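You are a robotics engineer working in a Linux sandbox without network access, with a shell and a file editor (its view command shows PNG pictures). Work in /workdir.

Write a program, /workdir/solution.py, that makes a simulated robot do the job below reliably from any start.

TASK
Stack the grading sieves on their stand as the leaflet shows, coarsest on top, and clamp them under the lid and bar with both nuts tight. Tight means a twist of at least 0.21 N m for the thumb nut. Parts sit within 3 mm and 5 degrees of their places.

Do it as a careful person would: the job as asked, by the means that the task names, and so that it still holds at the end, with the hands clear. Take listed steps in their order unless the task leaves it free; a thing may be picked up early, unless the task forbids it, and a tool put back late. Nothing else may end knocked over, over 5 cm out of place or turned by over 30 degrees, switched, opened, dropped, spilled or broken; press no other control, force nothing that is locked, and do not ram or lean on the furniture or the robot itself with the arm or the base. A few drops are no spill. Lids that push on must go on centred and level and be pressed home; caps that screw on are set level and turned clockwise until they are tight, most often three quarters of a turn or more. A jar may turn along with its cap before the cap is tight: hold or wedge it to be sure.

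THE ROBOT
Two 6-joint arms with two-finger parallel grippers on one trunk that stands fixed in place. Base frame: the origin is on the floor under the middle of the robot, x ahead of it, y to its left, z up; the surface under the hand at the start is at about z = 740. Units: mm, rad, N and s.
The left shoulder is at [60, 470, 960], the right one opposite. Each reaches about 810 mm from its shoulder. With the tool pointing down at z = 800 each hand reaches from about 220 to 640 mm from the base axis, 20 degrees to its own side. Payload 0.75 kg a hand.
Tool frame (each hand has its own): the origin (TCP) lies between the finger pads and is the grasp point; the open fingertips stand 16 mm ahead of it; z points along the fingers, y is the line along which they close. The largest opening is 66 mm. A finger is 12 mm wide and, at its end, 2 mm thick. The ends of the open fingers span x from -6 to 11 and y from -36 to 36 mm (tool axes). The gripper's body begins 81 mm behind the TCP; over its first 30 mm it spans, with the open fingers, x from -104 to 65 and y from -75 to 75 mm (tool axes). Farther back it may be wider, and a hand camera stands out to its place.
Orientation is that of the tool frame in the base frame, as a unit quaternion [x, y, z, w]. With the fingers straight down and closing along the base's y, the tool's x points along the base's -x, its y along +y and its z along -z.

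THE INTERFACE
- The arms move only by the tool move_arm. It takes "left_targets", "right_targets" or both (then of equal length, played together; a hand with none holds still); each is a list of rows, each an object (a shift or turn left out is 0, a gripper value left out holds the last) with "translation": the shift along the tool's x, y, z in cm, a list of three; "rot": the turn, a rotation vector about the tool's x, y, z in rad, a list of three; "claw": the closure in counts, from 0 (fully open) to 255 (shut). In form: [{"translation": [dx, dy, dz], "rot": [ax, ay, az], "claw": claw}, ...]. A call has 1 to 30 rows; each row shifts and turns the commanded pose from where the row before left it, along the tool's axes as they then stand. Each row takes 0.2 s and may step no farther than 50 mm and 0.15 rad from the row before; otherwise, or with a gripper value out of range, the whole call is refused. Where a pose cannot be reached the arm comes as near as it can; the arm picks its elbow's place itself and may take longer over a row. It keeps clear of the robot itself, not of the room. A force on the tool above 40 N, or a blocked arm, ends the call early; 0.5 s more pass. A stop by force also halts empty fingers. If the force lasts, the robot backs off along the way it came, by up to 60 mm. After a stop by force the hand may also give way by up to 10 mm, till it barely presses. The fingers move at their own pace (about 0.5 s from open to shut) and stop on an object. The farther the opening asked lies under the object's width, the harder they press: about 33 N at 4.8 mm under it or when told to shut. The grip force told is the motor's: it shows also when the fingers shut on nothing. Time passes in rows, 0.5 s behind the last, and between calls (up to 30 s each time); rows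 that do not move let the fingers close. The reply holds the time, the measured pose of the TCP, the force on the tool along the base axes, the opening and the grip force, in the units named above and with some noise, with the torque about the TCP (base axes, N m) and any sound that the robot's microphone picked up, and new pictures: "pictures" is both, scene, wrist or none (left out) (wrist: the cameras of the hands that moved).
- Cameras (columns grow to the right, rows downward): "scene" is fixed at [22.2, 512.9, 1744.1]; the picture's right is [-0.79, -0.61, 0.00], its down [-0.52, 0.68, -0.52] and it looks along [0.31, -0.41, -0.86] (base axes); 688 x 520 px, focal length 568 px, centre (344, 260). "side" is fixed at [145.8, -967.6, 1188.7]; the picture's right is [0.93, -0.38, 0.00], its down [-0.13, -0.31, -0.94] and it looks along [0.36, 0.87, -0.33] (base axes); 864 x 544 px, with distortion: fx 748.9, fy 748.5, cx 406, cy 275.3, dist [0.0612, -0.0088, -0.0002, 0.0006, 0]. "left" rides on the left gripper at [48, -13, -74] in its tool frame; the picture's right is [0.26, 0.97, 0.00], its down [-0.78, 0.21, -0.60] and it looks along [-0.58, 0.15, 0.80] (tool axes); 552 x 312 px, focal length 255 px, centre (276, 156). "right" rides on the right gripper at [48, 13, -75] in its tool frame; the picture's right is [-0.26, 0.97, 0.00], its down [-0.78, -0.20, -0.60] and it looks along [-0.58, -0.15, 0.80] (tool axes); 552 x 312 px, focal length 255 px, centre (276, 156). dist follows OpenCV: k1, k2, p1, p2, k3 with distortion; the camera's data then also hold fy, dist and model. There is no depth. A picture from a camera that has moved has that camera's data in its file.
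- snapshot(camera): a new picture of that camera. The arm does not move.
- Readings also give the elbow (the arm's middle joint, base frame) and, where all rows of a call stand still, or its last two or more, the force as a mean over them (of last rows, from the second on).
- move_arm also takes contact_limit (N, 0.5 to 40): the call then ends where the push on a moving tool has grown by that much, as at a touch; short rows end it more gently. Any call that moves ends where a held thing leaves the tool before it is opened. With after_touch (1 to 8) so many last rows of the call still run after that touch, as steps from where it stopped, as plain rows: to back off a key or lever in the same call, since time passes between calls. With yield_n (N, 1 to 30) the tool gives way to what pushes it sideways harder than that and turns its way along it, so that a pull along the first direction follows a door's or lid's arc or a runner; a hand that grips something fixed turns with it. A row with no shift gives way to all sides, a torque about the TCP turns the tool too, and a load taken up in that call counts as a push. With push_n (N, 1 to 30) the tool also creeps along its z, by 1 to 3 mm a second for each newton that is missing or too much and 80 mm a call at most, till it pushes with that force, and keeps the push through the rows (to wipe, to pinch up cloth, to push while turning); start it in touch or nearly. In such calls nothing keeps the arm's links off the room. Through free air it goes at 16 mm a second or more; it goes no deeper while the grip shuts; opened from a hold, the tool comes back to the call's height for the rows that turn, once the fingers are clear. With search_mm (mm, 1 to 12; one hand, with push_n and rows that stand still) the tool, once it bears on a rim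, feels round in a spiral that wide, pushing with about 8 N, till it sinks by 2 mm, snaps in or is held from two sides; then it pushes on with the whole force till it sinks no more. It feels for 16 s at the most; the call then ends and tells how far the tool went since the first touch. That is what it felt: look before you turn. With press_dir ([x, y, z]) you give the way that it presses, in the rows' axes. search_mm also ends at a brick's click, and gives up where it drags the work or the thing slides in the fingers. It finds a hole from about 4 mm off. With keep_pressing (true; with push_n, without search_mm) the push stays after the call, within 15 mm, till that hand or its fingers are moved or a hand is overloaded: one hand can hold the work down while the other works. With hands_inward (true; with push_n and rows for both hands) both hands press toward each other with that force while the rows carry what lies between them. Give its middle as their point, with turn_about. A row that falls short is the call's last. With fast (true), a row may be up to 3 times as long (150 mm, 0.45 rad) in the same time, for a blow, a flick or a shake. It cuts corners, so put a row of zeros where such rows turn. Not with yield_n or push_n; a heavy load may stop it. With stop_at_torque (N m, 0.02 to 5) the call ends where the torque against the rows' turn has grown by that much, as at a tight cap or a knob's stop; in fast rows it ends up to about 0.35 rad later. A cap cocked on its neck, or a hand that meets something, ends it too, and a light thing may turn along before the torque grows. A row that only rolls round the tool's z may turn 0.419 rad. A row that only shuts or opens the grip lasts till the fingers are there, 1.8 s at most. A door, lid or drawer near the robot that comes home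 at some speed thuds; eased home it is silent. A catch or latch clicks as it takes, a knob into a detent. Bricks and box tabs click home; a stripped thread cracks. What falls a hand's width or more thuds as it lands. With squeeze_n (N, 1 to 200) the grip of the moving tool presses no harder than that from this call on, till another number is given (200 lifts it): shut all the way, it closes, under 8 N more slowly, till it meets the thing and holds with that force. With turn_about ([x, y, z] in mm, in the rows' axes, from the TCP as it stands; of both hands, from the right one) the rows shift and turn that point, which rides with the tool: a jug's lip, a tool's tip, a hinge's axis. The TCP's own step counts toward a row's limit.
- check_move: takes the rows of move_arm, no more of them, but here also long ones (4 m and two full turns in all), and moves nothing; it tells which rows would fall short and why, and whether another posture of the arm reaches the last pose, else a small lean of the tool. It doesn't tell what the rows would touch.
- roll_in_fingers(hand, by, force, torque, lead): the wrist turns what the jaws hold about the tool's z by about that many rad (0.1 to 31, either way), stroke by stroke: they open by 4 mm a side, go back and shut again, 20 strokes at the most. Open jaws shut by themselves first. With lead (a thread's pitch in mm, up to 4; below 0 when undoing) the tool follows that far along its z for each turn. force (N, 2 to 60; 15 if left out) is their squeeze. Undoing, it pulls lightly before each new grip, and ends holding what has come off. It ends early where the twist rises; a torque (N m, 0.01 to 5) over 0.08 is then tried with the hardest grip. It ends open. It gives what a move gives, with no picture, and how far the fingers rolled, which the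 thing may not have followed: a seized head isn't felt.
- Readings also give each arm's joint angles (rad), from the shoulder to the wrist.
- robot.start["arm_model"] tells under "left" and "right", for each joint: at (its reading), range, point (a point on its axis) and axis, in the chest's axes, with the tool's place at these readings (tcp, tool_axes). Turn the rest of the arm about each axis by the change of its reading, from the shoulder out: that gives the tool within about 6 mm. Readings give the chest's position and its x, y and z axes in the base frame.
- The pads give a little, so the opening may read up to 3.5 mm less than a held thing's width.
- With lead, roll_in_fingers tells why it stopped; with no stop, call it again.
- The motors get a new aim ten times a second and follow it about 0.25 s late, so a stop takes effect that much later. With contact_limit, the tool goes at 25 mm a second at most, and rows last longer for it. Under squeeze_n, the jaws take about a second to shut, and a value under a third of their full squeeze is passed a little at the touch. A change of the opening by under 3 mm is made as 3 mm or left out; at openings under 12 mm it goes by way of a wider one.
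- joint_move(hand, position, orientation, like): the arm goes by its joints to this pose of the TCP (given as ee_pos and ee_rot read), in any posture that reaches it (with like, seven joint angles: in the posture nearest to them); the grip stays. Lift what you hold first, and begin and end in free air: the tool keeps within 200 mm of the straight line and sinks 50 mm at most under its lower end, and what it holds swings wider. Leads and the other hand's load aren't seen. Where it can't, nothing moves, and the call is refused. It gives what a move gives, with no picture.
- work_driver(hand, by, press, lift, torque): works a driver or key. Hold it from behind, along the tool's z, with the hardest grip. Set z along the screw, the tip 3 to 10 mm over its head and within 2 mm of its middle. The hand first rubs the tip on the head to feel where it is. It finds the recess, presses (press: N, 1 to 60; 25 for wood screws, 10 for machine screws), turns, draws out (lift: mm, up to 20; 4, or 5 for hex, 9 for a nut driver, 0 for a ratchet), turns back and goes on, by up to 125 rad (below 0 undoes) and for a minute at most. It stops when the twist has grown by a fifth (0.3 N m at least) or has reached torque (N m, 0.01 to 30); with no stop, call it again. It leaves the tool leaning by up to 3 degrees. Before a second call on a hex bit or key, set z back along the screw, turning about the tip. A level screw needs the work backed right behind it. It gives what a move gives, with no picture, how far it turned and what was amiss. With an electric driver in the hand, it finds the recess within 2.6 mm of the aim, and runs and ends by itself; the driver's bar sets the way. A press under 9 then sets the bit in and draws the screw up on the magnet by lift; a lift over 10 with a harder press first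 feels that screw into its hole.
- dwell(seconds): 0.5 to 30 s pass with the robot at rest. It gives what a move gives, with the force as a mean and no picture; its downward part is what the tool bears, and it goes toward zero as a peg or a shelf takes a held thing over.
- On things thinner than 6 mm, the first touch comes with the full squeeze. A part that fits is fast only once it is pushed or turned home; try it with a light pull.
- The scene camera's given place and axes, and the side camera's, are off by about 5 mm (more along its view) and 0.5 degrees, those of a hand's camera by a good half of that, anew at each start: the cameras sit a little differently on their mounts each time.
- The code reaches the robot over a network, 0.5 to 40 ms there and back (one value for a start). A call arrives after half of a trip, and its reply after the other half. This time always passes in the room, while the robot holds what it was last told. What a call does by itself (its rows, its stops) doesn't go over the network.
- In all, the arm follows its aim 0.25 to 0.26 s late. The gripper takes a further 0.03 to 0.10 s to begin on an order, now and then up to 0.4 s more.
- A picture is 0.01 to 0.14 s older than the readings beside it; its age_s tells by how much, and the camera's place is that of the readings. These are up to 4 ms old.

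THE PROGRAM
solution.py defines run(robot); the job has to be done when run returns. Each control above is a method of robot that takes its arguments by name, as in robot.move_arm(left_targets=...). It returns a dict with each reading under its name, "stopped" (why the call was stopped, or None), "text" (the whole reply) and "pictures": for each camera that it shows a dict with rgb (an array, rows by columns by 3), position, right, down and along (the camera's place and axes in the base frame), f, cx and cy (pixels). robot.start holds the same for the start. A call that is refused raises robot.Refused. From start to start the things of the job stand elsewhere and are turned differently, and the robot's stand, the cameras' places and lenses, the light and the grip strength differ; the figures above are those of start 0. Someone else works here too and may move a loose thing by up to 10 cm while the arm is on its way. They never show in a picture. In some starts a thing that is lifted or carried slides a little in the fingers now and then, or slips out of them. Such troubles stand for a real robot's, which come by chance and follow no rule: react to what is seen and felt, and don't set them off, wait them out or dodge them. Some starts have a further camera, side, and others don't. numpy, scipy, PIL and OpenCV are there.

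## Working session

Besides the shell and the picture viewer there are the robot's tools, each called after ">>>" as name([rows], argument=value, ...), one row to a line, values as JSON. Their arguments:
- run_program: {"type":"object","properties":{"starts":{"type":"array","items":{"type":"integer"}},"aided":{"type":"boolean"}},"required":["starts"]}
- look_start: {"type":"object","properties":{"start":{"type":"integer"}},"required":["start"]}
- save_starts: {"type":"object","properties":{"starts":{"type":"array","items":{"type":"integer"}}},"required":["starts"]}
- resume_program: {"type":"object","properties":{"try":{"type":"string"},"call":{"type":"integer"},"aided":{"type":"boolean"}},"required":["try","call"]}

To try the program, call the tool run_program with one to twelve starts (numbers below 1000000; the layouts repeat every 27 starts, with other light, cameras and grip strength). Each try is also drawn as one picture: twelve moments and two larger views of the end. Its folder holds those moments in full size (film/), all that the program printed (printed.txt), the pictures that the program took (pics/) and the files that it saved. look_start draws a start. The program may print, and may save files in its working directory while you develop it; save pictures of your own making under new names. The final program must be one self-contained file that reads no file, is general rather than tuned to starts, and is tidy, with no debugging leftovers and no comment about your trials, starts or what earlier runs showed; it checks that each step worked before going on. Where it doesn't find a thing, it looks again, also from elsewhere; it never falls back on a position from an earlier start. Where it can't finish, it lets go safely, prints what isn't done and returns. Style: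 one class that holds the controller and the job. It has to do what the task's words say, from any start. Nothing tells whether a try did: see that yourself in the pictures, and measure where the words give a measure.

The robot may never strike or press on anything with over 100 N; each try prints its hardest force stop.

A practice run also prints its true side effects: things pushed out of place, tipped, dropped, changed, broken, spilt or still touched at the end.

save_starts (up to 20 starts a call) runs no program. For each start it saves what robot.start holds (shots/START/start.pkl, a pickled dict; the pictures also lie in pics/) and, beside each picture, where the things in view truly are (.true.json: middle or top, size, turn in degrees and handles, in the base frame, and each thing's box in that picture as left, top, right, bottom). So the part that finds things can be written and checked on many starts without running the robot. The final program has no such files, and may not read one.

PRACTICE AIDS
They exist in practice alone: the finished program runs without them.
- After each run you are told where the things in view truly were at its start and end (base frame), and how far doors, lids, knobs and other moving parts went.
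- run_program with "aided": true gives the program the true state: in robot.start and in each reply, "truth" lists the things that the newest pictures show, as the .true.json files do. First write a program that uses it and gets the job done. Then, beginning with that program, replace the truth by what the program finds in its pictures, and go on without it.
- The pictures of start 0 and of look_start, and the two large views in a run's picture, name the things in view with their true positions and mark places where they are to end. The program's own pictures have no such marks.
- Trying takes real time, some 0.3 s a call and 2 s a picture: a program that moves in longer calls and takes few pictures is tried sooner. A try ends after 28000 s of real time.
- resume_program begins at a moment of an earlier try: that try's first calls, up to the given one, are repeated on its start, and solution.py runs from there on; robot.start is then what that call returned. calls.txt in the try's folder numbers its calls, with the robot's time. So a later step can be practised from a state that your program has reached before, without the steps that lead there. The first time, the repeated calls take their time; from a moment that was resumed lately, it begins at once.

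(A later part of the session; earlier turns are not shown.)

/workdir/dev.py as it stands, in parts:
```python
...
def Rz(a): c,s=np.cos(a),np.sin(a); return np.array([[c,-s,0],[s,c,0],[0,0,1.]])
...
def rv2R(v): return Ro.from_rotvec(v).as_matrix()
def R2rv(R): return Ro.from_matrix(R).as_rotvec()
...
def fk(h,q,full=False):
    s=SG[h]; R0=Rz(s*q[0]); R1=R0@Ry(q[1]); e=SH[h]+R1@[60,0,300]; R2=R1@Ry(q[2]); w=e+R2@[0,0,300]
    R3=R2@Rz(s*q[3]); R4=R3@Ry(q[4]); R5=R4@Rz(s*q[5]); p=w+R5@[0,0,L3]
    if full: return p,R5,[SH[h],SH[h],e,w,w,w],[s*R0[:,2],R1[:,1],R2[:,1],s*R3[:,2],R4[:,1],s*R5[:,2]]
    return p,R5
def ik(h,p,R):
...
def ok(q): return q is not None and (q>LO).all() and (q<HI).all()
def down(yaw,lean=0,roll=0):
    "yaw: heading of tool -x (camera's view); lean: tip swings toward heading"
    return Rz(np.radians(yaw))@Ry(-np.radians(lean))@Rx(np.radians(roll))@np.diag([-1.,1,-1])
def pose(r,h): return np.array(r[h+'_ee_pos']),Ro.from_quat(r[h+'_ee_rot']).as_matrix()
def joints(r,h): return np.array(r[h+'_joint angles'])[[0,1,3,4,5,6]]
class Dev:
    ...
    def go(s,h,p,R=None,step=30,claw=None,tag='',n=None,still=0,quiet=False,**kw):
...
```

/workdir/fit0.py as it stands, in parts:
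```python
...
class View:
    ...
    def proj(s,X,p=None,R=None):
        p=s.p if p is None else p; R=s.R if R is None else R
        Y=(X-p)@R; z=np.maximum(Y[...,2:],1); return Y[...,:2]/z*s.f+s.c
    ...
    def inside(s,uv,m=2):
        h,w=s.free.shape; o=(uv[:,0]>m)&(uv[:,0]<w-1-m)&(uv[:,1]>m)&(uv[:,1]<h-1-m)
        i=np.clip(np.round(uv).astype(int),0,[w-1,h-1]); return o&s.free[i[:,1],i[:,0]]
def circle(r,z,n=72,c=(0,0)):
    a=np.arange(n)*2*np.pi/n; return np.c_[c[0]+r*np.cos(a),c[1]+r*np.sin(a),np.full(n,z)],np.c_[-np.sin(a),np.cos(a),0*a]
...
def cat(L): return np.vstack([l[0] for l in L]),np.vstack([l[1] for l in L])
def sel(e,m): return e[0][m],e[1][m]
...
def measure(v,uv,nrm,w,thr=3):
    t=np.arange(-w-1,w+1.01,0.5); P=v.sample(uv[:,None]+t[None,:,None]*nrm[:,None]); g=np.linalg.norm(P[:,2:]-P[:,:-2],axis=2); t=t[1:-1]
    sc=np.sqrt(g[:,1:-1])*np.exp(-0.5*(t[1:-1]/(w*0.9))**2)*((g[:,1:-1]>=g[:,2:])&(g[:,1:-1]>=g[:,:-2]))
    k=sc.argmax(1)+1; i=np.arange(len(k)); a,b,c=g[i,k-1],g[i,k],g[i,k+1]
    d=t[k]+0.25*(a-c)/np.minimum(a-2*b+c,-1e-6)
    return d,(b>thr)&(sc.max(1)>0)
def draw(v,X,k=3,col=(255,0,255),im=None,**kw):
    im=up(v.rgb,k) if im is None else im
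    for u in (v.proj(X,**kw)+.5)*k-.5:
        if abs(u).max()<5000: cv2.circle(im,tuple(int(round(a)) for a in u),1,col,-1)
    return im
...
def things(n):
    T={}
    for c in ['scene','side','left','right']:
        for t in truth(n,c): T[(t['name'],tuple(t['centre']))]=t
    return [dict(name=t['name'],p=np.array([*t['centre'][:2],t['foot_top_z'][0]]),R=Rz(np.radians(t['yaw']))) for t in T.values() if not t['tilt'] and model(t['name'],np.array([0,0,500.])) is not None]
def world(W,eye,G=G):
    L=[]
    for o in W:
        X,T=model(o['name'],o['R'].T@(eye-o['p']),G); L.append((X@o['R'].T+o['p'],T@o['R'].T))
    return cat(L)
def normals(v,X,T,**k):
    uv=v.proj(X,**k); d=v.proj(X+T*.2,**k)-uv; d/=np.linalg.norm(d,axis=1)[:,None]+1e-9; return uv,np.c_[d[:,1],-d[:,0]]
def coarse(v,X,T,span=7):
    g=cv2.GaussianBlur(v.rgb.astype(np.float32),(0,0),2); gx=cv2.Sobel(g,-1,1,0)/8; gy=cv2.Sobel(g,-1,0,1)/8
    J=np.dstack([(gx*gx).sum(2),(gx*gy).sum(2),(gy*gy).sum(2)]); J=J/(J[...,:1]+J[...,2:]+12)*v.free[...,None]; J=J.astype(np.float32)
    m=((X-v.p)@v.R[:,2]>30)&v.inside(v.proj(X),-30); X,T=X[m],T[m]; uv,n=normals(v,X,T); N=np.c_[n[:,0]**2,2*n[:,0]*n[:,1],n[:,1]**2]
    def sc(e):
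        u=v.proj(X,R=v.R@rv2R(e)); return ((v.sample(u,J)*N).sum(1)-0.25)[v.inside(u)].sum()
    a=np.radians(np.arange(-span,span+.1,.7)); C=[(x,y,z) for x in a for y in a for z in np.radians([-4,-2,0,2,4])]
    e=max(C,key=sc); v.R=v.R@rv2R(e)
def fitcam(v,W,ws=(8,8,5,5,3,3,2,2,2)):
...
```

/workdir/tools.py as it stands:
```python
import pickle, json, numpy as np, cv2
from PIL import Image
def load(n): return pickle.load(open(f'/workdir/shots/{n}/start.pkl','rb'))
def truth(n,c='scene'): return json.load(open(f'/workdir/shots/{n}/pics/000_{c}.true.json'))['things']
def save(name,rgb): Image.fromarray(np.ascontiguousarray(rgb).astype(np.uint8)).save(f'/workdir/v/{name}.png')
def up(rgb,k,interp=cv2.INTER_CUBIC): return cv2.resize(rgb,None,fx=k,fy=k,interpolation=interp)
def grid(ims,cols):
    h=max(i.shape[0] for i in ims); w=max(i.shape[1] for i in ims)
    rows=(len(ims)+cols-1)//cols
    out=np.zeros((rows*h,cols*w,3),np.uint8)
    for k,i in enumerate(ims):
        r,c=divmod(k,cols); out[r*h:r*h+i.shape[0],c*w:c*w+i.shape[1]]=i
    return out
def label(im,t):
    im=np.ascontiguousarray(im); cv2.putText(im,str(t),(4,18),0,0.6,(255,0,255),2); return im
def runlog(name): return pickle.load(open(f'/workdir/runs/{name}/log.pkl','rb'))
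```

View /workdir/v/a.png

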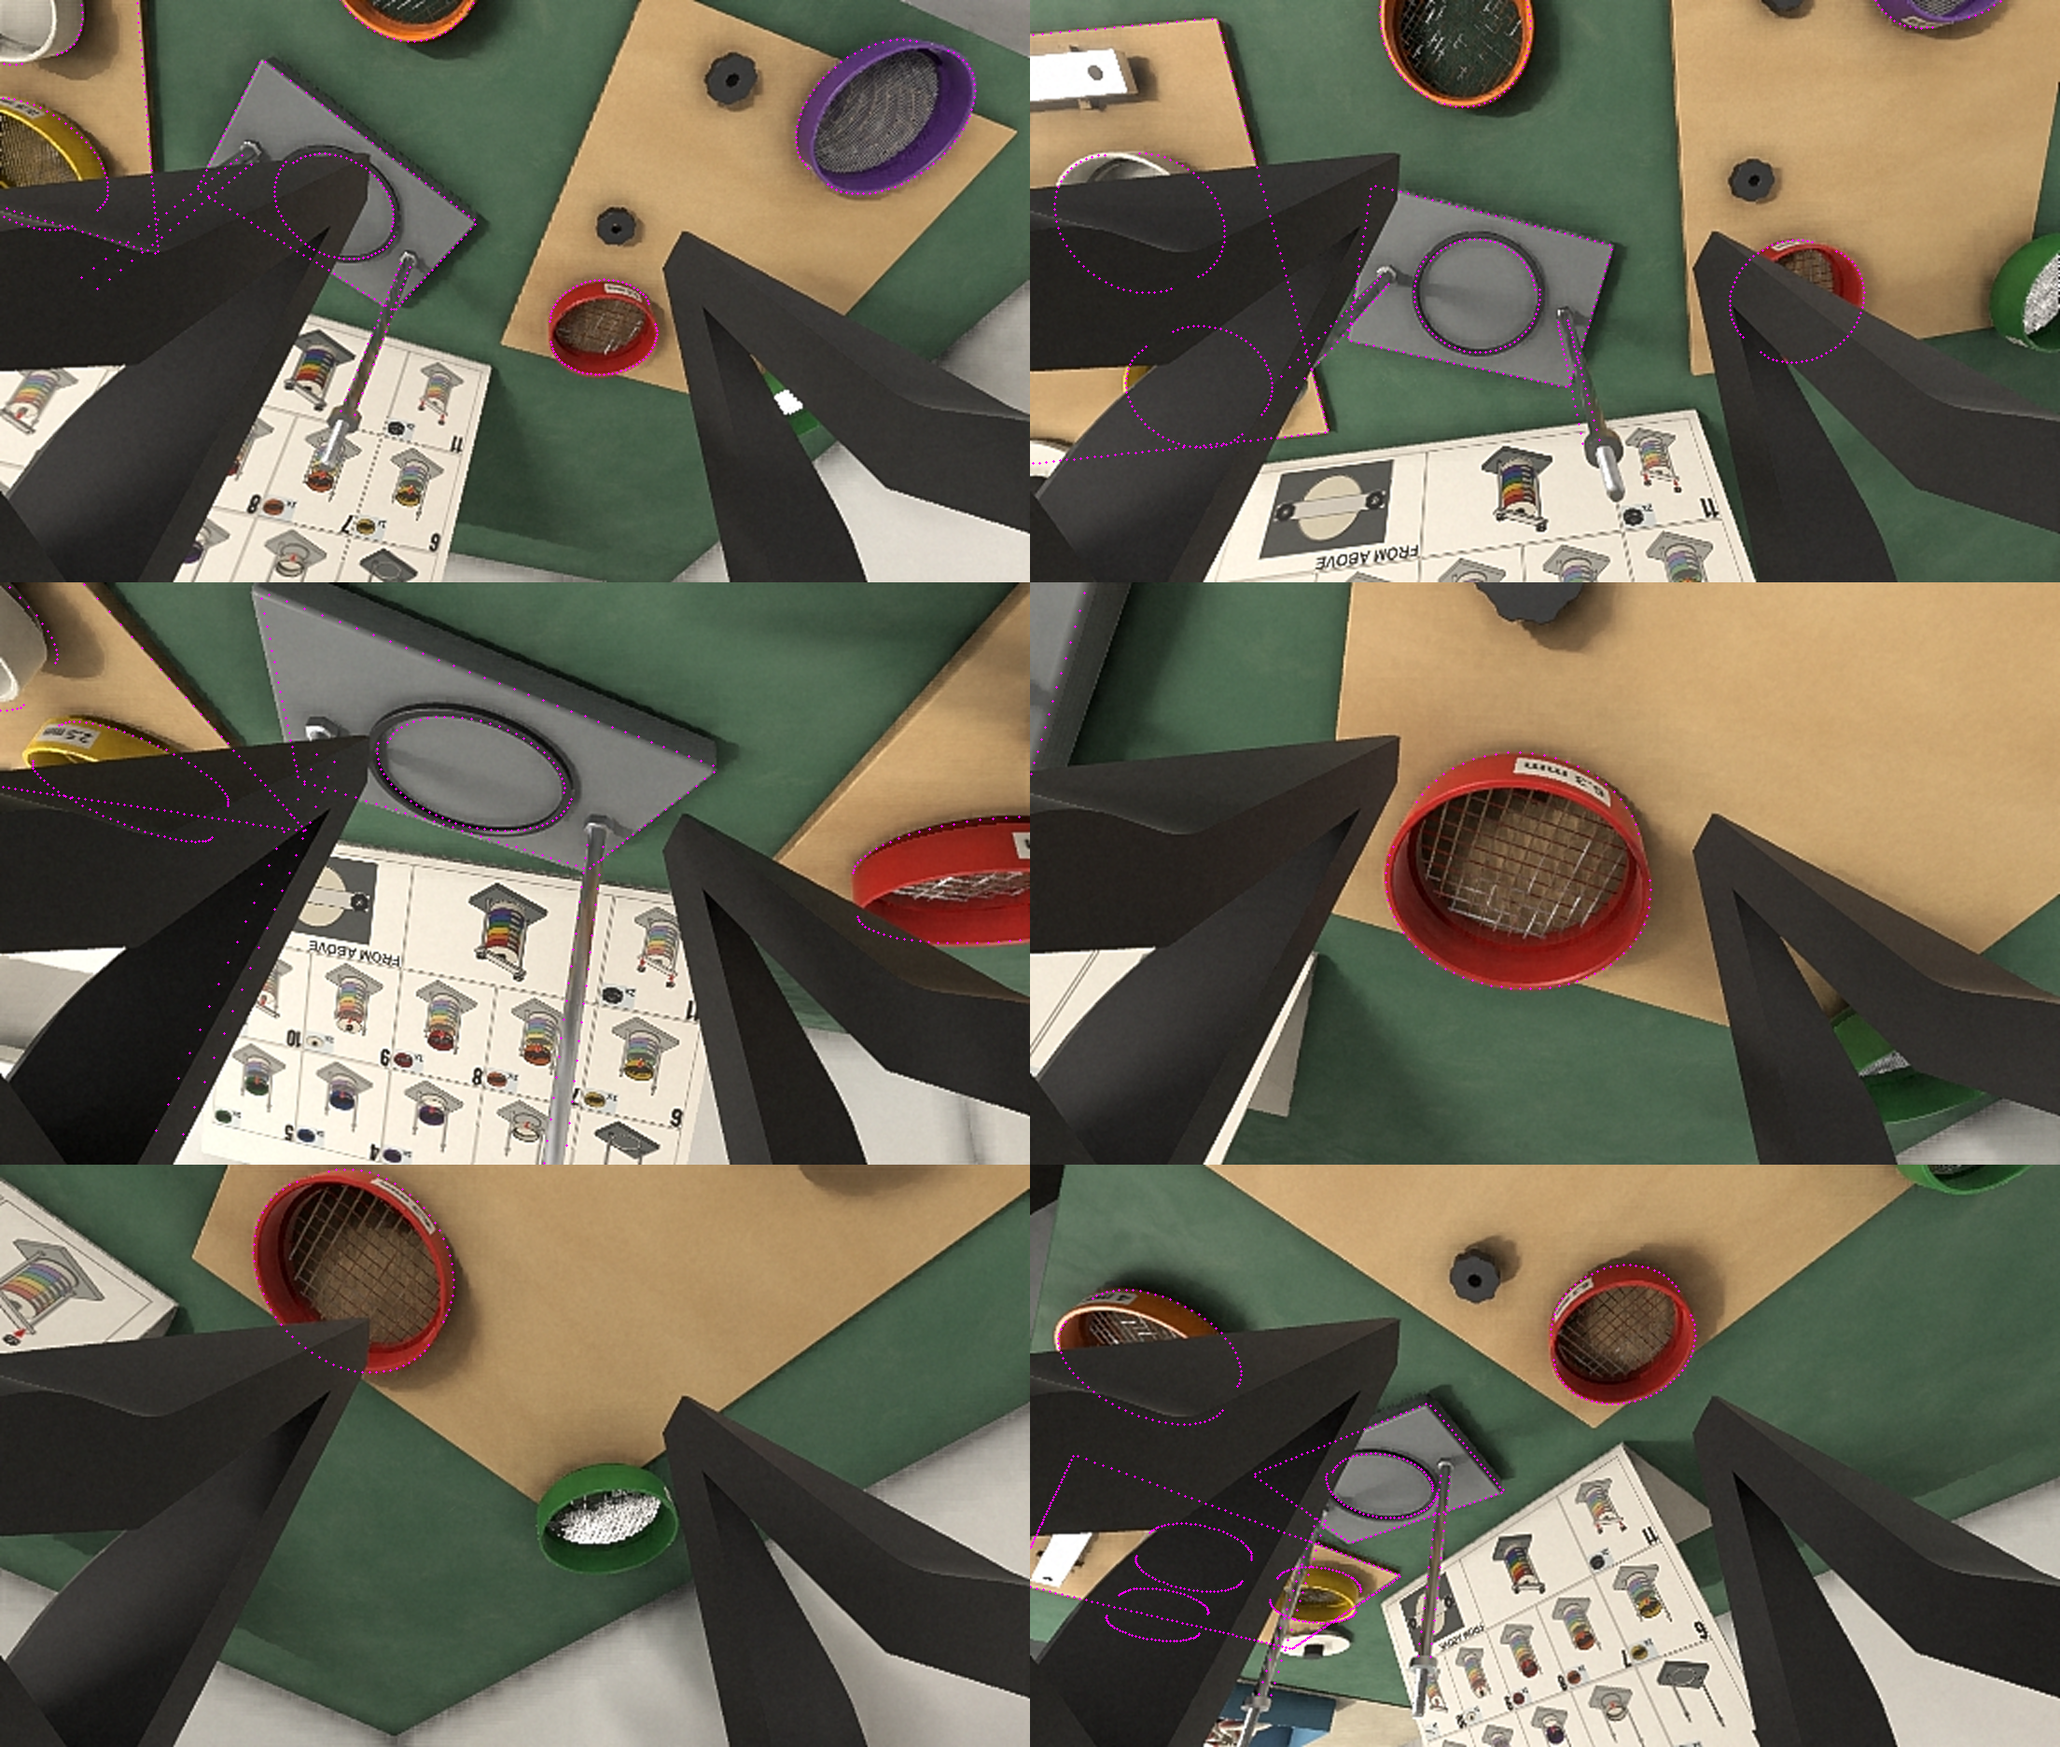

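```bash
cd /workdir; cat > t2.py <<'E'
from fit0 import *
import fit0
def seg(a,b,n):
    a=np.array(a,float);b=np.array(b,float); t=(np.arange(n)+.5)/n
    return a+t[:,None]*(b-a),np.tile((b-a)/np.linalg.norm(b-a),(n,1))
def fac(r,z,eye,want,c=(0,0)):
    e=circle(r,z,72,c); u=circle(1,0,72)[0][:,:2]; m=(u@(eye[:2]-c)>(50 if r>30 else 6)); return sel(e,m==want)
def rod(r,z0,z1,eye,c,n):
    d=eye[:2]-c; d/=np.linalg.norm(d); nn=np.array([-d[1],d[0]])*r
    return cat([seg([*(c+k*nn),z0],[*(c+k*nn),z1],n) for k in (1,-1)])
def rect(a,b,z,n,eye=None):
    C=[(a,b,z),(-a,b,z),(-a,-b,z),(a,-b,z)]; return cat([seg(C[i],C[(i+1)%4],n) for i in range(4)])
G=dict(r=49,z0=4,z1=29,bt=16,ro=52,ri=47,rz=20,px=72,pr=4,ba=95,bb=65,cr=8,cz=205,top=229,sr=4,bda=150,bdb=165,rin=46)
def model(name,eye,G=G):
    if 'sieve stand'==name:
        L=[rect(G['ba'],G['bb'],G['bt'],25),fac(G['ro'],G['rz'],eye,False),fac(G['ri'],G['rz'],eye,True),fac(G['ro'],G['bt'],eye,True),fac(G['ri'],G['bt'],eye,False)]
        for k in (1,-1):
            c=np.array([k*G['px'],0.]); L+=[rod(G['pr'],30,185,eye,c,20),rod(G['sr'],213,224,eye,c,4),rod(G['cr'],G['cz']-4,G['cz']-1,eye,c,2)]
        return cat(L)
    if name in('grading sieve','catch pan'): return cat([fac(G['r'],G['z1'],eye,False),fac(G['r'],G['z0'],eye,True),fac(G['rin'],G['z1'],eye,True)])
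    if name=='parts board': return rect(G['bda'],G['bdb'],8,50)
fit0.model=model
fit0.world.__defaults__=(G,)
L=runlog('004_start9'); W=things(9); W.append(dict(name='parts board',p=np.array([463,559,740.]),R=Rz(np.radians(-90))))
I=[i for i,e in enumerate(L) if e['h']=='left' and e['r'].get('pictures')]
out,free=pickle.load(open('cal9.pkl','rb')); V={}
for i in I:
    v=View(L[i]['r']['pictures']['left']); v.free=free; v.p0,v.R0=v.p.copy(),v.R.copy()
    v.R=rv2R(np.radians([-2,-.7,3.7]))@v.R; v.p=v.p+[-4,-4,-3]; coarse(v,*world(W,v.p),3); fitcam(v,W); V[i]=v
keys=[k for k in G if k not in('top','z1')]; W0=[dict(o) for o in W]; xo=np.zeros((len(W),3))
def mk(x): return [dict(name=o['name'],p=o['p']+[a[0],a[1],0],R=Rz(a[2]/100)@o['R']) for o,a in zip(W0,x)]
def world2(Wp,eyes,G):
    L=[]
    for o,e in zip(Wp,eyes):
        X,T=model(o['name'],e,G); L.append((X@o['R'].T+o['p'],T@o['R'].T))
    return cat(L)
for w in (4,3,3,2,2,2,1.5):
    ng=len(keys)+xo.size; N=ng+6*len(I); H=np.zeros((N,N)); b=np.zeros(N); W=mk(xo)
    for k,i in enumerate(I):
        v=V[i]; fitcam(v,W,(w,w)); eyes=[o['R'].T@(v.p-o['p']) for o in W]; X,T=world2(W,eyes,G); m=((X-v.p)@v.R[:,2]>30)&v.inside(v.proj(X)); uv,n=normals(v,X,T); d,o=measure(v,uv,n,w); m&=o
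        J=[]
        def diff(X2): return ((v.proj(X2)-uv)*n).sum(1)/.02 if len(X2)==len(X) else np.zeros(len(X))
        for g in keys: J.append(diff(world2(W,eyes,{**G,g:G[g]+.02})[0]))
        for e in np.eye(xo.size): J.append(diff(world2(mk(xo+.02*e.reshape(-1,3)),eyes,G)[0]))
        J+=[((v.proj(X,v.p+e[:3],rv2R(e[3:]/200)@v.R)-uv)*n).sum(1)/.05 for e in np.eye(6)*.05]
        J=np.array(J).T[m]; d=d[m]; wt=1/(1+(d/(w*.25))**2)**2; ix=np.r_[np.arange(ng),ng+6*k+np.arange(6)]
        H[np.ix_(ix,ix)]+=J.T@(J*wt[:,None]); b[ix]+=J.T@(wt*d)
    H+=np.eye(N)*1e-2; ix=len(keys)+np.arange(xo.size); H[ix,ix]+=3; b[ix]-=3*xo.ravel()
    x=np.linalg.solve(H,b)
    for g,a in zip(keys,x): G[g]+=a
    xo+=x[ix].reshape(-1,3)
    for k,i in enumerate(I): e=x[ng+6*k:][:6]; V[i].p=V[i].p+e[:3]; V[i].R=rv2R(e[3:]/200)@V[i].R
print({k:round(float(a),2) for k,a in G.items()}); print(xo.T); W=mk(xo); out={}
for i in I: v=V[i]; q=fitcam(v,W,(2,2)); out[i]=(v.p,v.R,q)
pickle.dump((out,free),open('cal9b.pkl','wb'))
save('a',grid([draw(V[i],world(W,V[i].p)[0],4)[y:y+700,x:x+900] for i,x,y in [(7,600,100),(4,800,500),(6,900,200),(13,700,300)]],2))
E
time python3 t2.py
cat > t3.py <<'E'
from fit0 import *
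L=runlog('004_start9'); out,_=pickle.load(open('cal9b.pkl','rb')); h='left'
I=[i for i in out if out[i][2][2].max()<.8]; print(len(I),len(out))
A=[];B=[];names=[]
for i in I:
    r=L[i]['r']; q=joints(r,h); v=View(r['pictures'][h]); p,R=pose(r,h)
    pt,Rt,_=out[i]; _,_,P,Ax=fk(h,q,True)
    # joint errors that explain the pose
    J=np.array([np.r_[np.cross(a,v.p-c),a*200] for c,a in zip(P,Ax)]).T; e=np.r_[pt-v.p,R2rv(Rt@v.R.T)*200]
    M=np.r_[R,np.zeros((3,3))]
    A.append(np.c_[J,M]);B.append(e)
x=np.linalg.lstsq(np.vstack(A),np.concatenate(B),rcond=None)[0]; print(np.degrees(x[:6]),x[6:],(np.array(B)-np.array(A)@x).std(0))
for i,a,b in zip(I,A,B):
    q=joints(L[i]['r'],h); q0=joints(L[i-1]['r'],h)
    print(i,q,np.sign(q-q0).astype(int),np.degrees(np.linalg.solve(a[:,:6],b-a[:,6:]@x[6:])))
E
python3 t3.py
```

```text
{'r': 49.53, 'z0': 6.06, 'z1': 29.0, 'bt': 19.86, 'ro': 51.72, 'ri': 47.29, 'rz': 24.37, 'px': 72.05, 'pr': 4.32, 'ba': 93.92, 'bb': 64.57, 'cr': 8.46, 'cz': 205.0, 'top': 229.0, 'sr': 3.58, 'bda': 149.82, 'bdb': 164.68, 'rin': 47.06}
[[-0.35 -0.41  0.03 -0.02  0.08  0.46  0.46  0.14 -0.39]
 [ 0.23 -0.34  0.43  0.24  0.11 -0.37 -0.35  0.12 -0.07]
 [ 0.14 -0.    0.    0.    0.   -0.    0.    0.13  0.44]]
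56 58
[-0.62 -0.23  0.56  1.99 -0.94  2.4 ] [-0.28 -1.45 -0.19] [1.8  0.94 0.96 0.76 1.12 1.01]
2 [ 0.39 -0.14  1.8   0.    1.49  0.39] [-1 -1  1  1 -1 -1] [-0.57 -0.41  0.68  1.99 -0.95  2.45]
3 [0.48 0.02 1.75 0.01 1.38 0.14] [ 1  1 -1  1 -1 -1] [-0.47 -0.26  0.51  1.94 -0.83  2.61]
4 [0.45 0.44 1.06 0.01 1.99 0.02] [-1  1 -1  1  1 -1] [-0.45 -0.85  1.56  1.95 -1.44  2.61]
5 [ 0.47 -0.14  2.07 -0.01  0.78  0.04] [ 1 -1  1 -1 -1  1] [-0.77 -0.22  0.3   2.32 -0.61  1.98]
6 [ 0.53 -0.13  2.22 -0.27  0.36  0.37] [ 1  1  1 -1 -1  1] [-0.98 -0.42  0.04  4.3  -0.25 -0.07]
7 [ 0.53  0.1   2.32 -0.36  0.2   0.48] [-1  1  1 -1 -1  1] [-0.34 -0.23  0.71  0.1  -1.13  4.57]
8 [ 0.36  0.19  2.1   0.08  0.69 -0.31] [-1  1 -1  1  1 -1] [-0.73  0.03 -0.49  1.96  0.65  1.98]
9 [ 0.14  0.04  2.1   0.16  0.88 -0.83] [-1 -1  1  1  1 -1] [-0.6  -0.25  0.6   2.11 -1.02  2.32]
10 [-0.02 -0.22  2.12  0.49  0.97 -1.12] [-1 -1  1  1  1 -1] [-0.75 -0.32  0.67  2.37 -0.91  2.05]
11 [ 0.36  0.07  2.26 -0.45  0.63  1.23] [ 1  1  1 -1 -1  1] [-0.58 -0.27  0.66  1.67 -1.06  2.78]
12 [-0.03  0.3   2.27  0.15  0.07 -0.17] [-1  1  1  1 -1 -1] [ -1.43  -0.1    0.92  24.95  -1.75 -21.64]
13 [-0.04  0.46  1.68  0.02  1.01 -0.02] [-1  1 -1 -1  1  1] [-0.93 -2.35  3.81  2.83 -3.97  3.03]
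14 [0.04 0.45 1.93 0.02 0.79 0.04] [ 1 -1  1  1 -1  1] [-0.66 -0.07  0.07  2.1  -0.29  2.2 ]
16 [ 0.12  0.27  2.01 -0.14  0.94  1.87] [ 1  1  1 -1 -1  1] [-0.49 -0.01  0.55  1.62 -0.91  2.41]
17 [-0.1   0.24  1.51  0.09  1.67  0.67] [-1 -1 -1  1  1 -1] [-0.65 -0.1   0.36  1.96 -0.77  2.37]
18 [-0.22 -0.1   2.42  0.1   0.83  0.62] [-1 -1  1  1 -1 -1] [-0.7  -0.09  0.59  1.95 -1.3   2.22]
19 [0.16 0.09 2.2  0.03 0.83 0.93] [ 1  1 -1 -1  1  1] [-0.9  -0.33  0.53  2.21 -0.79  1.82]
20 [-0.21  0.25  1.63  0.04  1.24  0.17] [-1  1 -1  1  1 -1] [-0.54  0.03  0.21  1.9  -0.75  2.65]
21 [-0.09 -0.18  2.26 -0.11  1.07 -0.47] [ 1 -1  1 -1 -1 -1] [-0.84 -0.33  0.54  2.15 -0.91  2.16]
22 [-0.03  0.29  1.63  0.1   1.32  0.45] [ 1  1 -1  1  1  1] [-0.51 -0.02  0.3   1.92 -0.82  2.64]
23 [ 0.04  0.15  1.82  0.05  1.07 -0.97] [ 1 -1  1 -1 -1 -1] [-0.65 -0.26  0.67  2.12 -1.03  2.32]
24 [-0.16  0.16  2.17 -0.09  0.99 -0.49] [-1  1  1 -1 -1  1] [-0.89 -0.27  0.6   2.19 -0.97  1.95]
25 [ 0.18  0.32  1.93 -0.26  0.94 -1.22] [ 1  1 -1 -1 -1 -1] [-0.49 -0.09  0.39  1.81 -0.6   2.67]
26 [-0.23  0.02  2.27  0.21  0.87  0.74] [-1 -1  1  1 -1  1] [-0.79 -0.21  0.39  2.18 -0.71  2.1 ]
27 [-0.24  0.12  1.95  0.07  1.09  0.86] [-1  1 -1 -1  1  1] [-0.76 -0.    0.19  2.06 -0.65  2.2 ]
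28 [-0.26  0.06  1.75  0.05  1.39  1.1 ] [-1 -1 -1 -1  1  1] [-0.73 -0.    0.15  2.   -0.62  2.3 ]
29 [-0.03  0.03  1.91  0.04  1.04  0.5 ] [ 1 -1  1 -1 -1 -1] [-0.54 -0.08  0.3   1.91 -0.8   2.59]
30 [-0.25 -0.    1.82  0.11  1.2  -1.43] [-1 -1 -1  1  1 -1] [-0.75 -0.28  0.72  2.23 -1.03  2.22]
32 [0.06 0.17 1.59 0.05 1.33 1.76] [-1 -1  1  1 -1  1] [-0.55  0.19  0.16  1.79 -0.73  2.58]
33 [-0.13  0.3   1.8  -0.12  1.12  0.04] [-1  1  1 -1 -1 -1] [-0.67 -0.29  0.68  2.07 -1.1   2.25]
34 [-0.24 -0.17  2.2   0.09  1.25 -1.41] [-1 -1  1  1  1 -1] [-0.94 -0.33  0.63  2.15 -0.85  2.04]
36 [-0.17  0.06  1.77  0.25  1.29  1.58] [-1 -1  1  1 -1  1] [-0.75  0.27 -0.17  1.98 -0.38  2.39]
37 [-0.14  0.04  2.01 -0.18  1.18 -0.63] [ 1 -1  1 -1 -1 -1] [-0.91 -0.28  0.52  2.18 -0.9   2.  ]
38 [ 0.19 -0.01  2.22 -0.07  1.    0.46] [ 1 -1  1  1 -1  1] [-0.69 -0.3   0.72  1.99 -1.16  2.34]
39 [ 0.09 -0.    2.13 -0.09  0.9   0.83] [-1  1 -1 -1 -1  1] [-0.74 -0.22  0.42  2.11 -0.81  2.29]
40 [ 0.   -0.03  1.92 -0.13  1.26 -0.8 ] [-1 -1 -1 -1  1 -1] [-0.67 -0.4   0.76  2.09 -1.09  2.43]
41 [-0.34 -0.04  2.21  0.17  1.21  0.41] [-1 -1  1  1 -1  1] [-0.92 -0.17  0.47  2.1  -0.85  1.95]
43 [ 0.09 -0.3   2.44 -0.1   0.86  0.17] [ 1 -1  1 -1 -1 -1] [-0.64 -0.23  0.48  2.   -0.93  2.37]
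44 [ 0.02 -0.17  2.05  0.07  1.27  0.95] [-1  1 -1  1  1  1] [-0.62 -0.34  0.64  1.94 -1.01  2.4 ]
45 [ 0.03  0.44  1.63 -0.    1.21  1.7 ] [ 1  1 -1 -1 -1  1] [ 0.34 -1.46  3.38  0.87 -3.1   2.75]
46 [-0.05  0.3   1.5  -0.14  1.52 -0.62] [-1 -1 -1 -1  1 -1] [-0.58 -0.3   0.65  1.95 -0.93  2.53]
47 [0.08 0.2  1.89 0.02 1.11 1.1 ] [ 1 -1  1  1 -1  1] [-0.78 -0.24  0.5   2.06 -0.86  2.17]
50 [-0.15  0.24  1.7  -0.13  1.34 -0.52] [ 1  1 -1 -1  1 -1] [-0.64 -0.32  0.71  2.03 -0.98  2.4 ]
51 [-0.22 -0.08  2.12  0.2   1.27  0.85] [-1 -1  1  1 -1  1] [-0.86 -0.18  0.37  2.04 -0.7   2.13]
52 [-0.03  0.22  1.87  0.25  1.14  1.07] [ 1  1 -1  1 -1  1] [-0.62 -0.21  0.48  1.96 -0.82  2.4 ]
53 [-0.03  0.06  1.78  0.01  1.17  0.64] [ 1 -1 -1 -1  1 -1] [-0.57  0.01  0.21  1.94 -0.76  2.56]
54 [ 0.1  -0.29  2.14  0.11  1.29  0.44] [ 1 -1  1  1  1 -1] [-0.67 -0.38  0.68  1.96 -1.    2.31]
55 [-0.03  0.01  1.93  0.13  1.13 -0.02] [-1  1 -1  1 -1 -1] [-0.42 -0.14  0.44  1.88 -0.96  2.73]
56 [ 0.03 -0.09  2.    0.11  1.08 -0.02] [ 1 -1  1 -1 -1 -1] [-0.58 -0.2   0.46  1.99 -0.9   2.45]
57 [-0.13  0.29  1.69 -0.03  1.2   0.68] [-1  1 -1 -1  1  1] [-0.5  -0.02  0.37  1.83 -0.93  2.71]
58 [ 0.07  0.1   1.77  0.08  1.13 -0.84] [ 1 -1  1  1 -1 -1] [-0.68 -0.31  0.67  2.18 -1.    2.23]
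59 [-0.   -0.11  1.97  0.01  1.21 -0.98] [-1 -1  1 -1  1 -1] [-0.68 -0.32  0.67  2.13 -1.03  2.33]
60 [ 0.04  0.18  1.66 -0.03  1.42 -0.59] [ 1  1 -1 -1  1  1] [-0.61 -0.43  0.84  2.03 -1.13  2.43]
61 [ 0.18  0.03  2.11 -0.11  0.92  1.54] [ 1 -1  1 -1 -1  1] [-0.75 -0.34  0.7   1.97 -1.12  2.16]
62 [-0.13  0.15  1.6  -0.04  1.55  0.73] [-1  1 -1  1  1 -1] [-0.77  0.06  0.17  2.07 -0.69  2.26]
63 [-0.04  0.3   1.51 -0.01  1.47  0.99] [ 1  1 -1  1 -1  1] [-0.58  0.18 -0.    1.89 -0.55  2.5 ]
real	0m57.489s
user	1m3.750s
sys	0m0.467s
```

View /workdir/v/a.png

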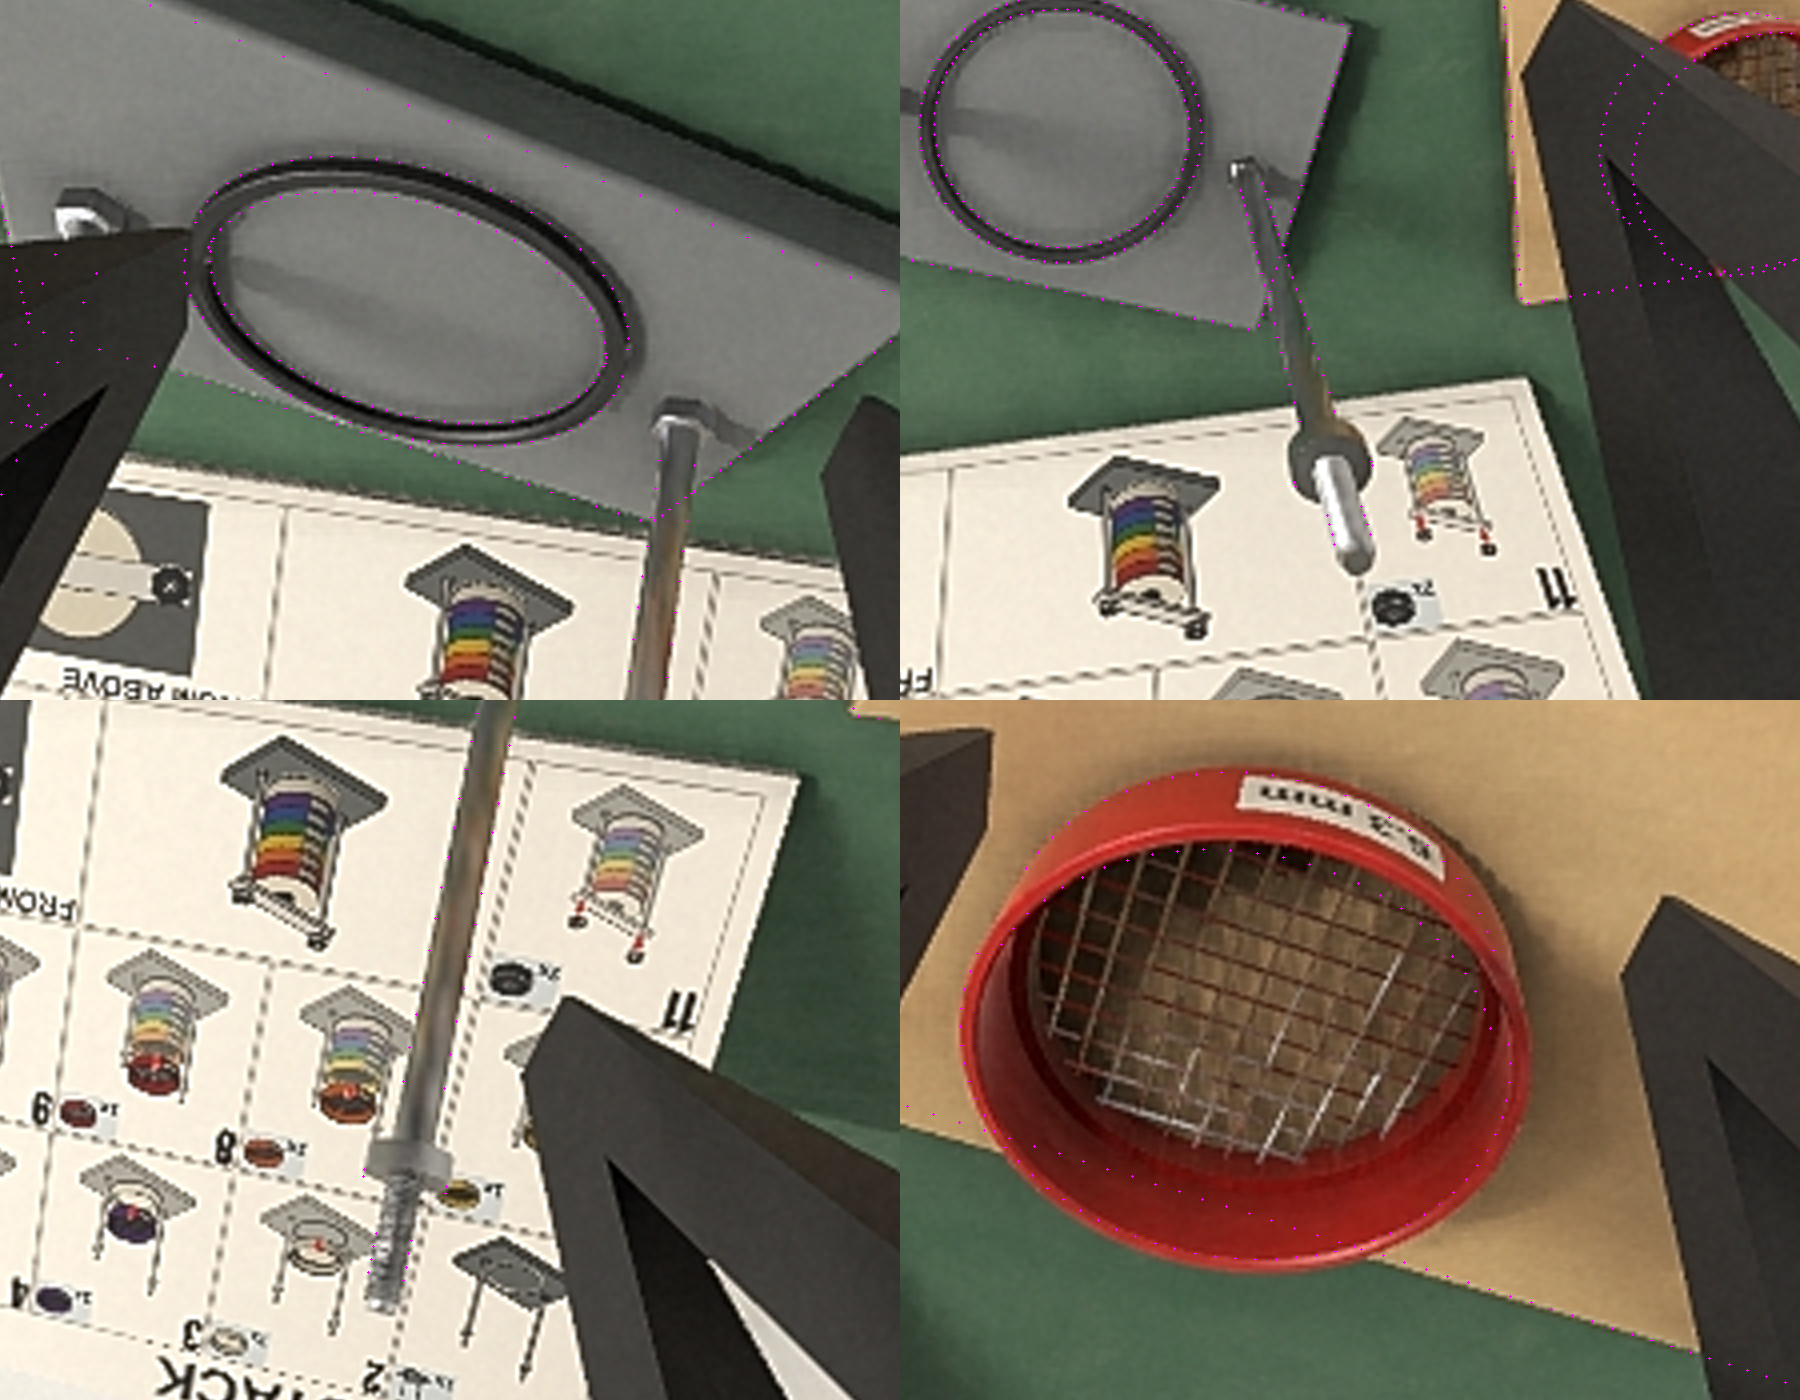

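```bash
cd /workdir
cat > t4.py <<'E'
from fit0 import *
L=runlog('004_start9')
for i in list(range(2,22))+list(range(64,72)):
    e=L[i]; h=e['h']; r=e['r']; q=joints(r,h); q0=joints(L[i-1]['r'],h); p,R,P,A=fk(h,q,True)
    J=np.array([np.r_[np.cross(a,p-c)/1000,a] for c,a in zip(P,A)]); tau=J@np.r_[r[h+'_ft_force'],r[h+'_moment']]
    print(i,np.sign(q-q0).astype(int),(1000*(q-e['qc'])).round(0),tau, (p-pose(r,h)[0]).round(1))
print([k for k in L[5]['r'] if k.startswith('left')])
E
python3 t4.py
cat >> dev.py <<'E'
class Dev2(Dev):
    "true-pose moves with known joint offsets"
    off={'left':np.zeros(6),'right':np.zeros(6)}
    def true(s,h): return fk(h,joints(s.r,h)+s.off[h])
    def tgo(s,h,p,R,fix=0,**kw):
        qt=ik(h,np.array(p,float),R)
        if not ok(qt): print('UNREACH',p,qt); return
        q=qt-s.off[h]; kw2=dict(kw); kw2['quiet']=True
        r=s.go(h,*fk(h,q),**kw2); qc=q.copy()
        for k in range(fix):
            if r['stopped']: break
            qc+=q-joints(r,h); r=s.go(h,*fk(h,qc),**kw2)
        pt,Rt=s.true(h)
        print(kw.get('tag',''),len(s.log)-1,h[0],np.array(p),'t',r['t'],'err',(pt-p).round(1),np.degrees(R2rv(Rt@R.T)).round(1),'F',r[h+'_ft_force'],r[h+'_moment'],'w',r[h+'_width'],r[h+'_grip_force'],r['stopped'] or '',r.get('sound',''))
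        return r
E
cat > solution.py <<'E'
import sys; sys.path.insert(0,'/workdir')
from dev import *
def run(robot):
    d=Dev2(robot); L='left'; d.off[L]=np.radians([-0.62,-0.23,0.56,1.99,-0.94,2.4])
    d.go('right',[300,-300,1000],down(0))
    d.tgo(L,[400,280,1030],down(-23))
    c=np.array([518,236,0]); v=np.array([-.92,.39,0]); R=down(-23,10)
    d.tgo(L,c-v*80+[0,0,1010],down(-23,15))
    d.tgo(L,c-v*84+[0,0,820],R,pictures='both')
    d.tgo(L,c-v*84+[0,0,764],R,fix=1,pictures='both')
    for k in range(1,10):
        r=d.tgo(L,c-v*(84-10*k)+[0,0,764],R,step=5,still=3); print(r['left_mean force'],[t['centre'] for t in r.get('truth',[]) if 'stand' in t['name']])
        if r['stopped']: break
    d.tgo(L,c-v*40+[0,0,1010],down(-23,15),pictures='both')
    d.save()
E
```

```text
2 [-1 -1  1  1 -1 -1] [ -3.  12. -10.   2.   1.  -3.] [ 0.3  -0.03 -2.83  0.1  -1.66  0.02] [0.4 0.  0.1]
3 [ 1  1 -1  1 -1 -1] [-5. -8.  9.  5.  1.  1.] [0.   0.82 2.9  0.05 1.7  0.01] [ 0.4 -0.3  0.1]
4 [-1  1 -1  1  1 -1] [ 2.  3. -4.  5. -1.  1.] [-0.15  0.64  2.86 -0.04  1.8  -0.01] [ 0.3 -0.  -0.3]
5 [ 1 -1  1 -1 -1  1] [-3. 14. -9.  7.  5. -7.] [-0.38  0.05 -2.82 -0.09 -1.59  0.02] [ 0.6 -0.1 -0. ]
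6 [ 1  1  1 -1 -1  1] [-1. -5. -7.  7.  5. -4.] [-0.38 -1.5  -1.77 -0.04 -0.43  0.08] [ 0.1 -0.4 -0.5]
7 [-1  1  1 -1 -1  1] [ 6. -4. -9. -1.  1.  7.] [-0.09 -1.83 -1.81  0.03 -0.46  0.09] [ 0.  -0.1 -0.5]
8 [-1  1 -1  1  1 -1] [ 4. -5.  7. 11. -2. -6.] [ 0.21  0.22  2.17 -0.09  1.07 -0.08] [-0.2 -0.1 -0.2]
9 [-1 -1  1  1  1 -1] [  7.  18. -12.   7.   5.   1.] [ 0.03  0.71 -1.11 -0.03 -1.19 -0.07] [ 0.9 -0.7  0.7]
10 [-1 -1  1  1  1 -1] [ 8. 10.  3. -1. -1.  3.] [ 0.21  1.21  0.27 -0.13 -0.58 -0.07] [ 0.3 -0.1 -0. ]
11 [ 1  1  1 -1 -1  1] [ 1. -2.  1.  9.  1. -4.] [-0.71  0.32  2.46  0.2   1.17  0.07] [ 0.2 -0.5  0.3]
12 [-1  1  1  1 -1 -1] [  31.  -18.   11. -505.   15.  546.] [ 0.34 -0.23  1.7  -0.08  0.86 -0.08] [ 0.6 -0.2  0.2]
13 [-1  1 -1 -1  1  1] [ 8. -7.  7. 16.  8. 26.] [-0.29  0.74  2.88 -0.06  1.52  0.04] [0.7 0.6 0.2]
14 [ 1 -1  1  1 -1  1] [11. 12. -5. 17. 19. 18.] [-0.35  0.66 -2.69 -0.24 -1.75 -0.08] [0.6 0.1 0.1]
15 [ 1 -1  1  1  1  1] [10. 18. -4. 19. 16. 24.] [-0.06  1.44  0.79  0.02 -0.31  0.01] [-0.   0.2 -0.1]
16 [ 1  1  1 -1 -1  1] [ 13.  -5. -10.  24.  26.  17.] [-0.01 -0.29  1.43  0.21  0.98  0.04] [ 0.2  0.3 -0.7]
17 [-1 -1 -1  1  1 -1] [ 7. -4. -3. 14. 15. 30.] [ 0.03  0.6   2.71 -0.26  1.35  0.02] [ 0.2 -0.2  0.3]
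18 [-1 -1  1  1 -1 -1] [35. -4. -3. 13. 20. 51.] [-0.04 -0.2  -2.8   0.06 -1.44 -0.02] [ 0.3  0.  -0. ]
19 [ 1  1 -1 -1  1  1] [ 22. -11.  -6.  13.  24.  38.] [0.02 0.38 2.31 0.08 1.13 0.05] [ 0.3  0.2 -0.1]
20 [-1  1 -1  1  1 -1] [ 9. -8. 11. 11. 11. 29.] [-0.03  0.94  3.35  0.06  1.74  0.07] [0.4 0.3 0. ]
21 [ 1 -1  1 -1 -1 -1] [ 17.   4. -14.  24.  31.  33.] [ 0.09 -0.19 -2.54  0.01 -1.34  0.09] [0.4 0.2 0.6]
64 [ 1  1 -1 -1 -1  1] [  3. -11.  19.   2. -16.   1.] [-0.17  1.02  2.9   0.03  1.57  0.05] [-0.3  0.3 -0.6]
65 [-1  1  1 -1 -1 -1] [ 3. -9. -6.  0.  1.  1.] [ 0.09 -1.11 -0.66 -0.04  0.14 -0.01] [0.4 0.1 0. ]
66 [-1 -1  1  1 -1 -1] [ 3. 13. -7.  9.  2. -8.] [-0.53  0.99 -2.23  0.03 -1.43 -0.07] [ 0.3  0.3 -0.2]
67 [ 1 -1 -1 -1  1  1] [ -4.   2.  13.   7. -10.  -5.] [-0.06  1.31  1.18  0.03 -0.01  0.01] [ 0.2  0.1 -0. ]
68 [-1  1 -1 -1 -1 -1] [  3. -11.  11.  24.   3.  -7.] [-0.97 -0.65  1.92  0.11  1.37  0.11] [ 0.3  0.3 -0.2]
69 [-1  1 -1  1  1 -1] [ 4. -7.  9.  8. -4.  4.] [ 0.24  1.    3.22  0.    2.17 -0.02] [0.3 0.6 0.5]
70 [ 1 -1  1  1  1  1] [-0. 17.  7. 10. -5. -6.] [-0.02  0.49 -2.04 -0.09 -2.12 -0.  ] [ 0.5  0.5 -0.2]
71 [ 1  1 -1 -1 -1  1] [ -1.   5. -16.   5.   9.  -3.] [ 0.06  1.6   3.7   0.07  2.49 -0.01] [ 0.4  0.1 -0.4]
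['left_ee_pos', 'left_ee_rot', 'left_ft_force', 'left_moment', 'left_width', 'left_grip_force', 'left_joint angles', 'left_elbow', "left joints allow a turn about the tool's z of"]
```

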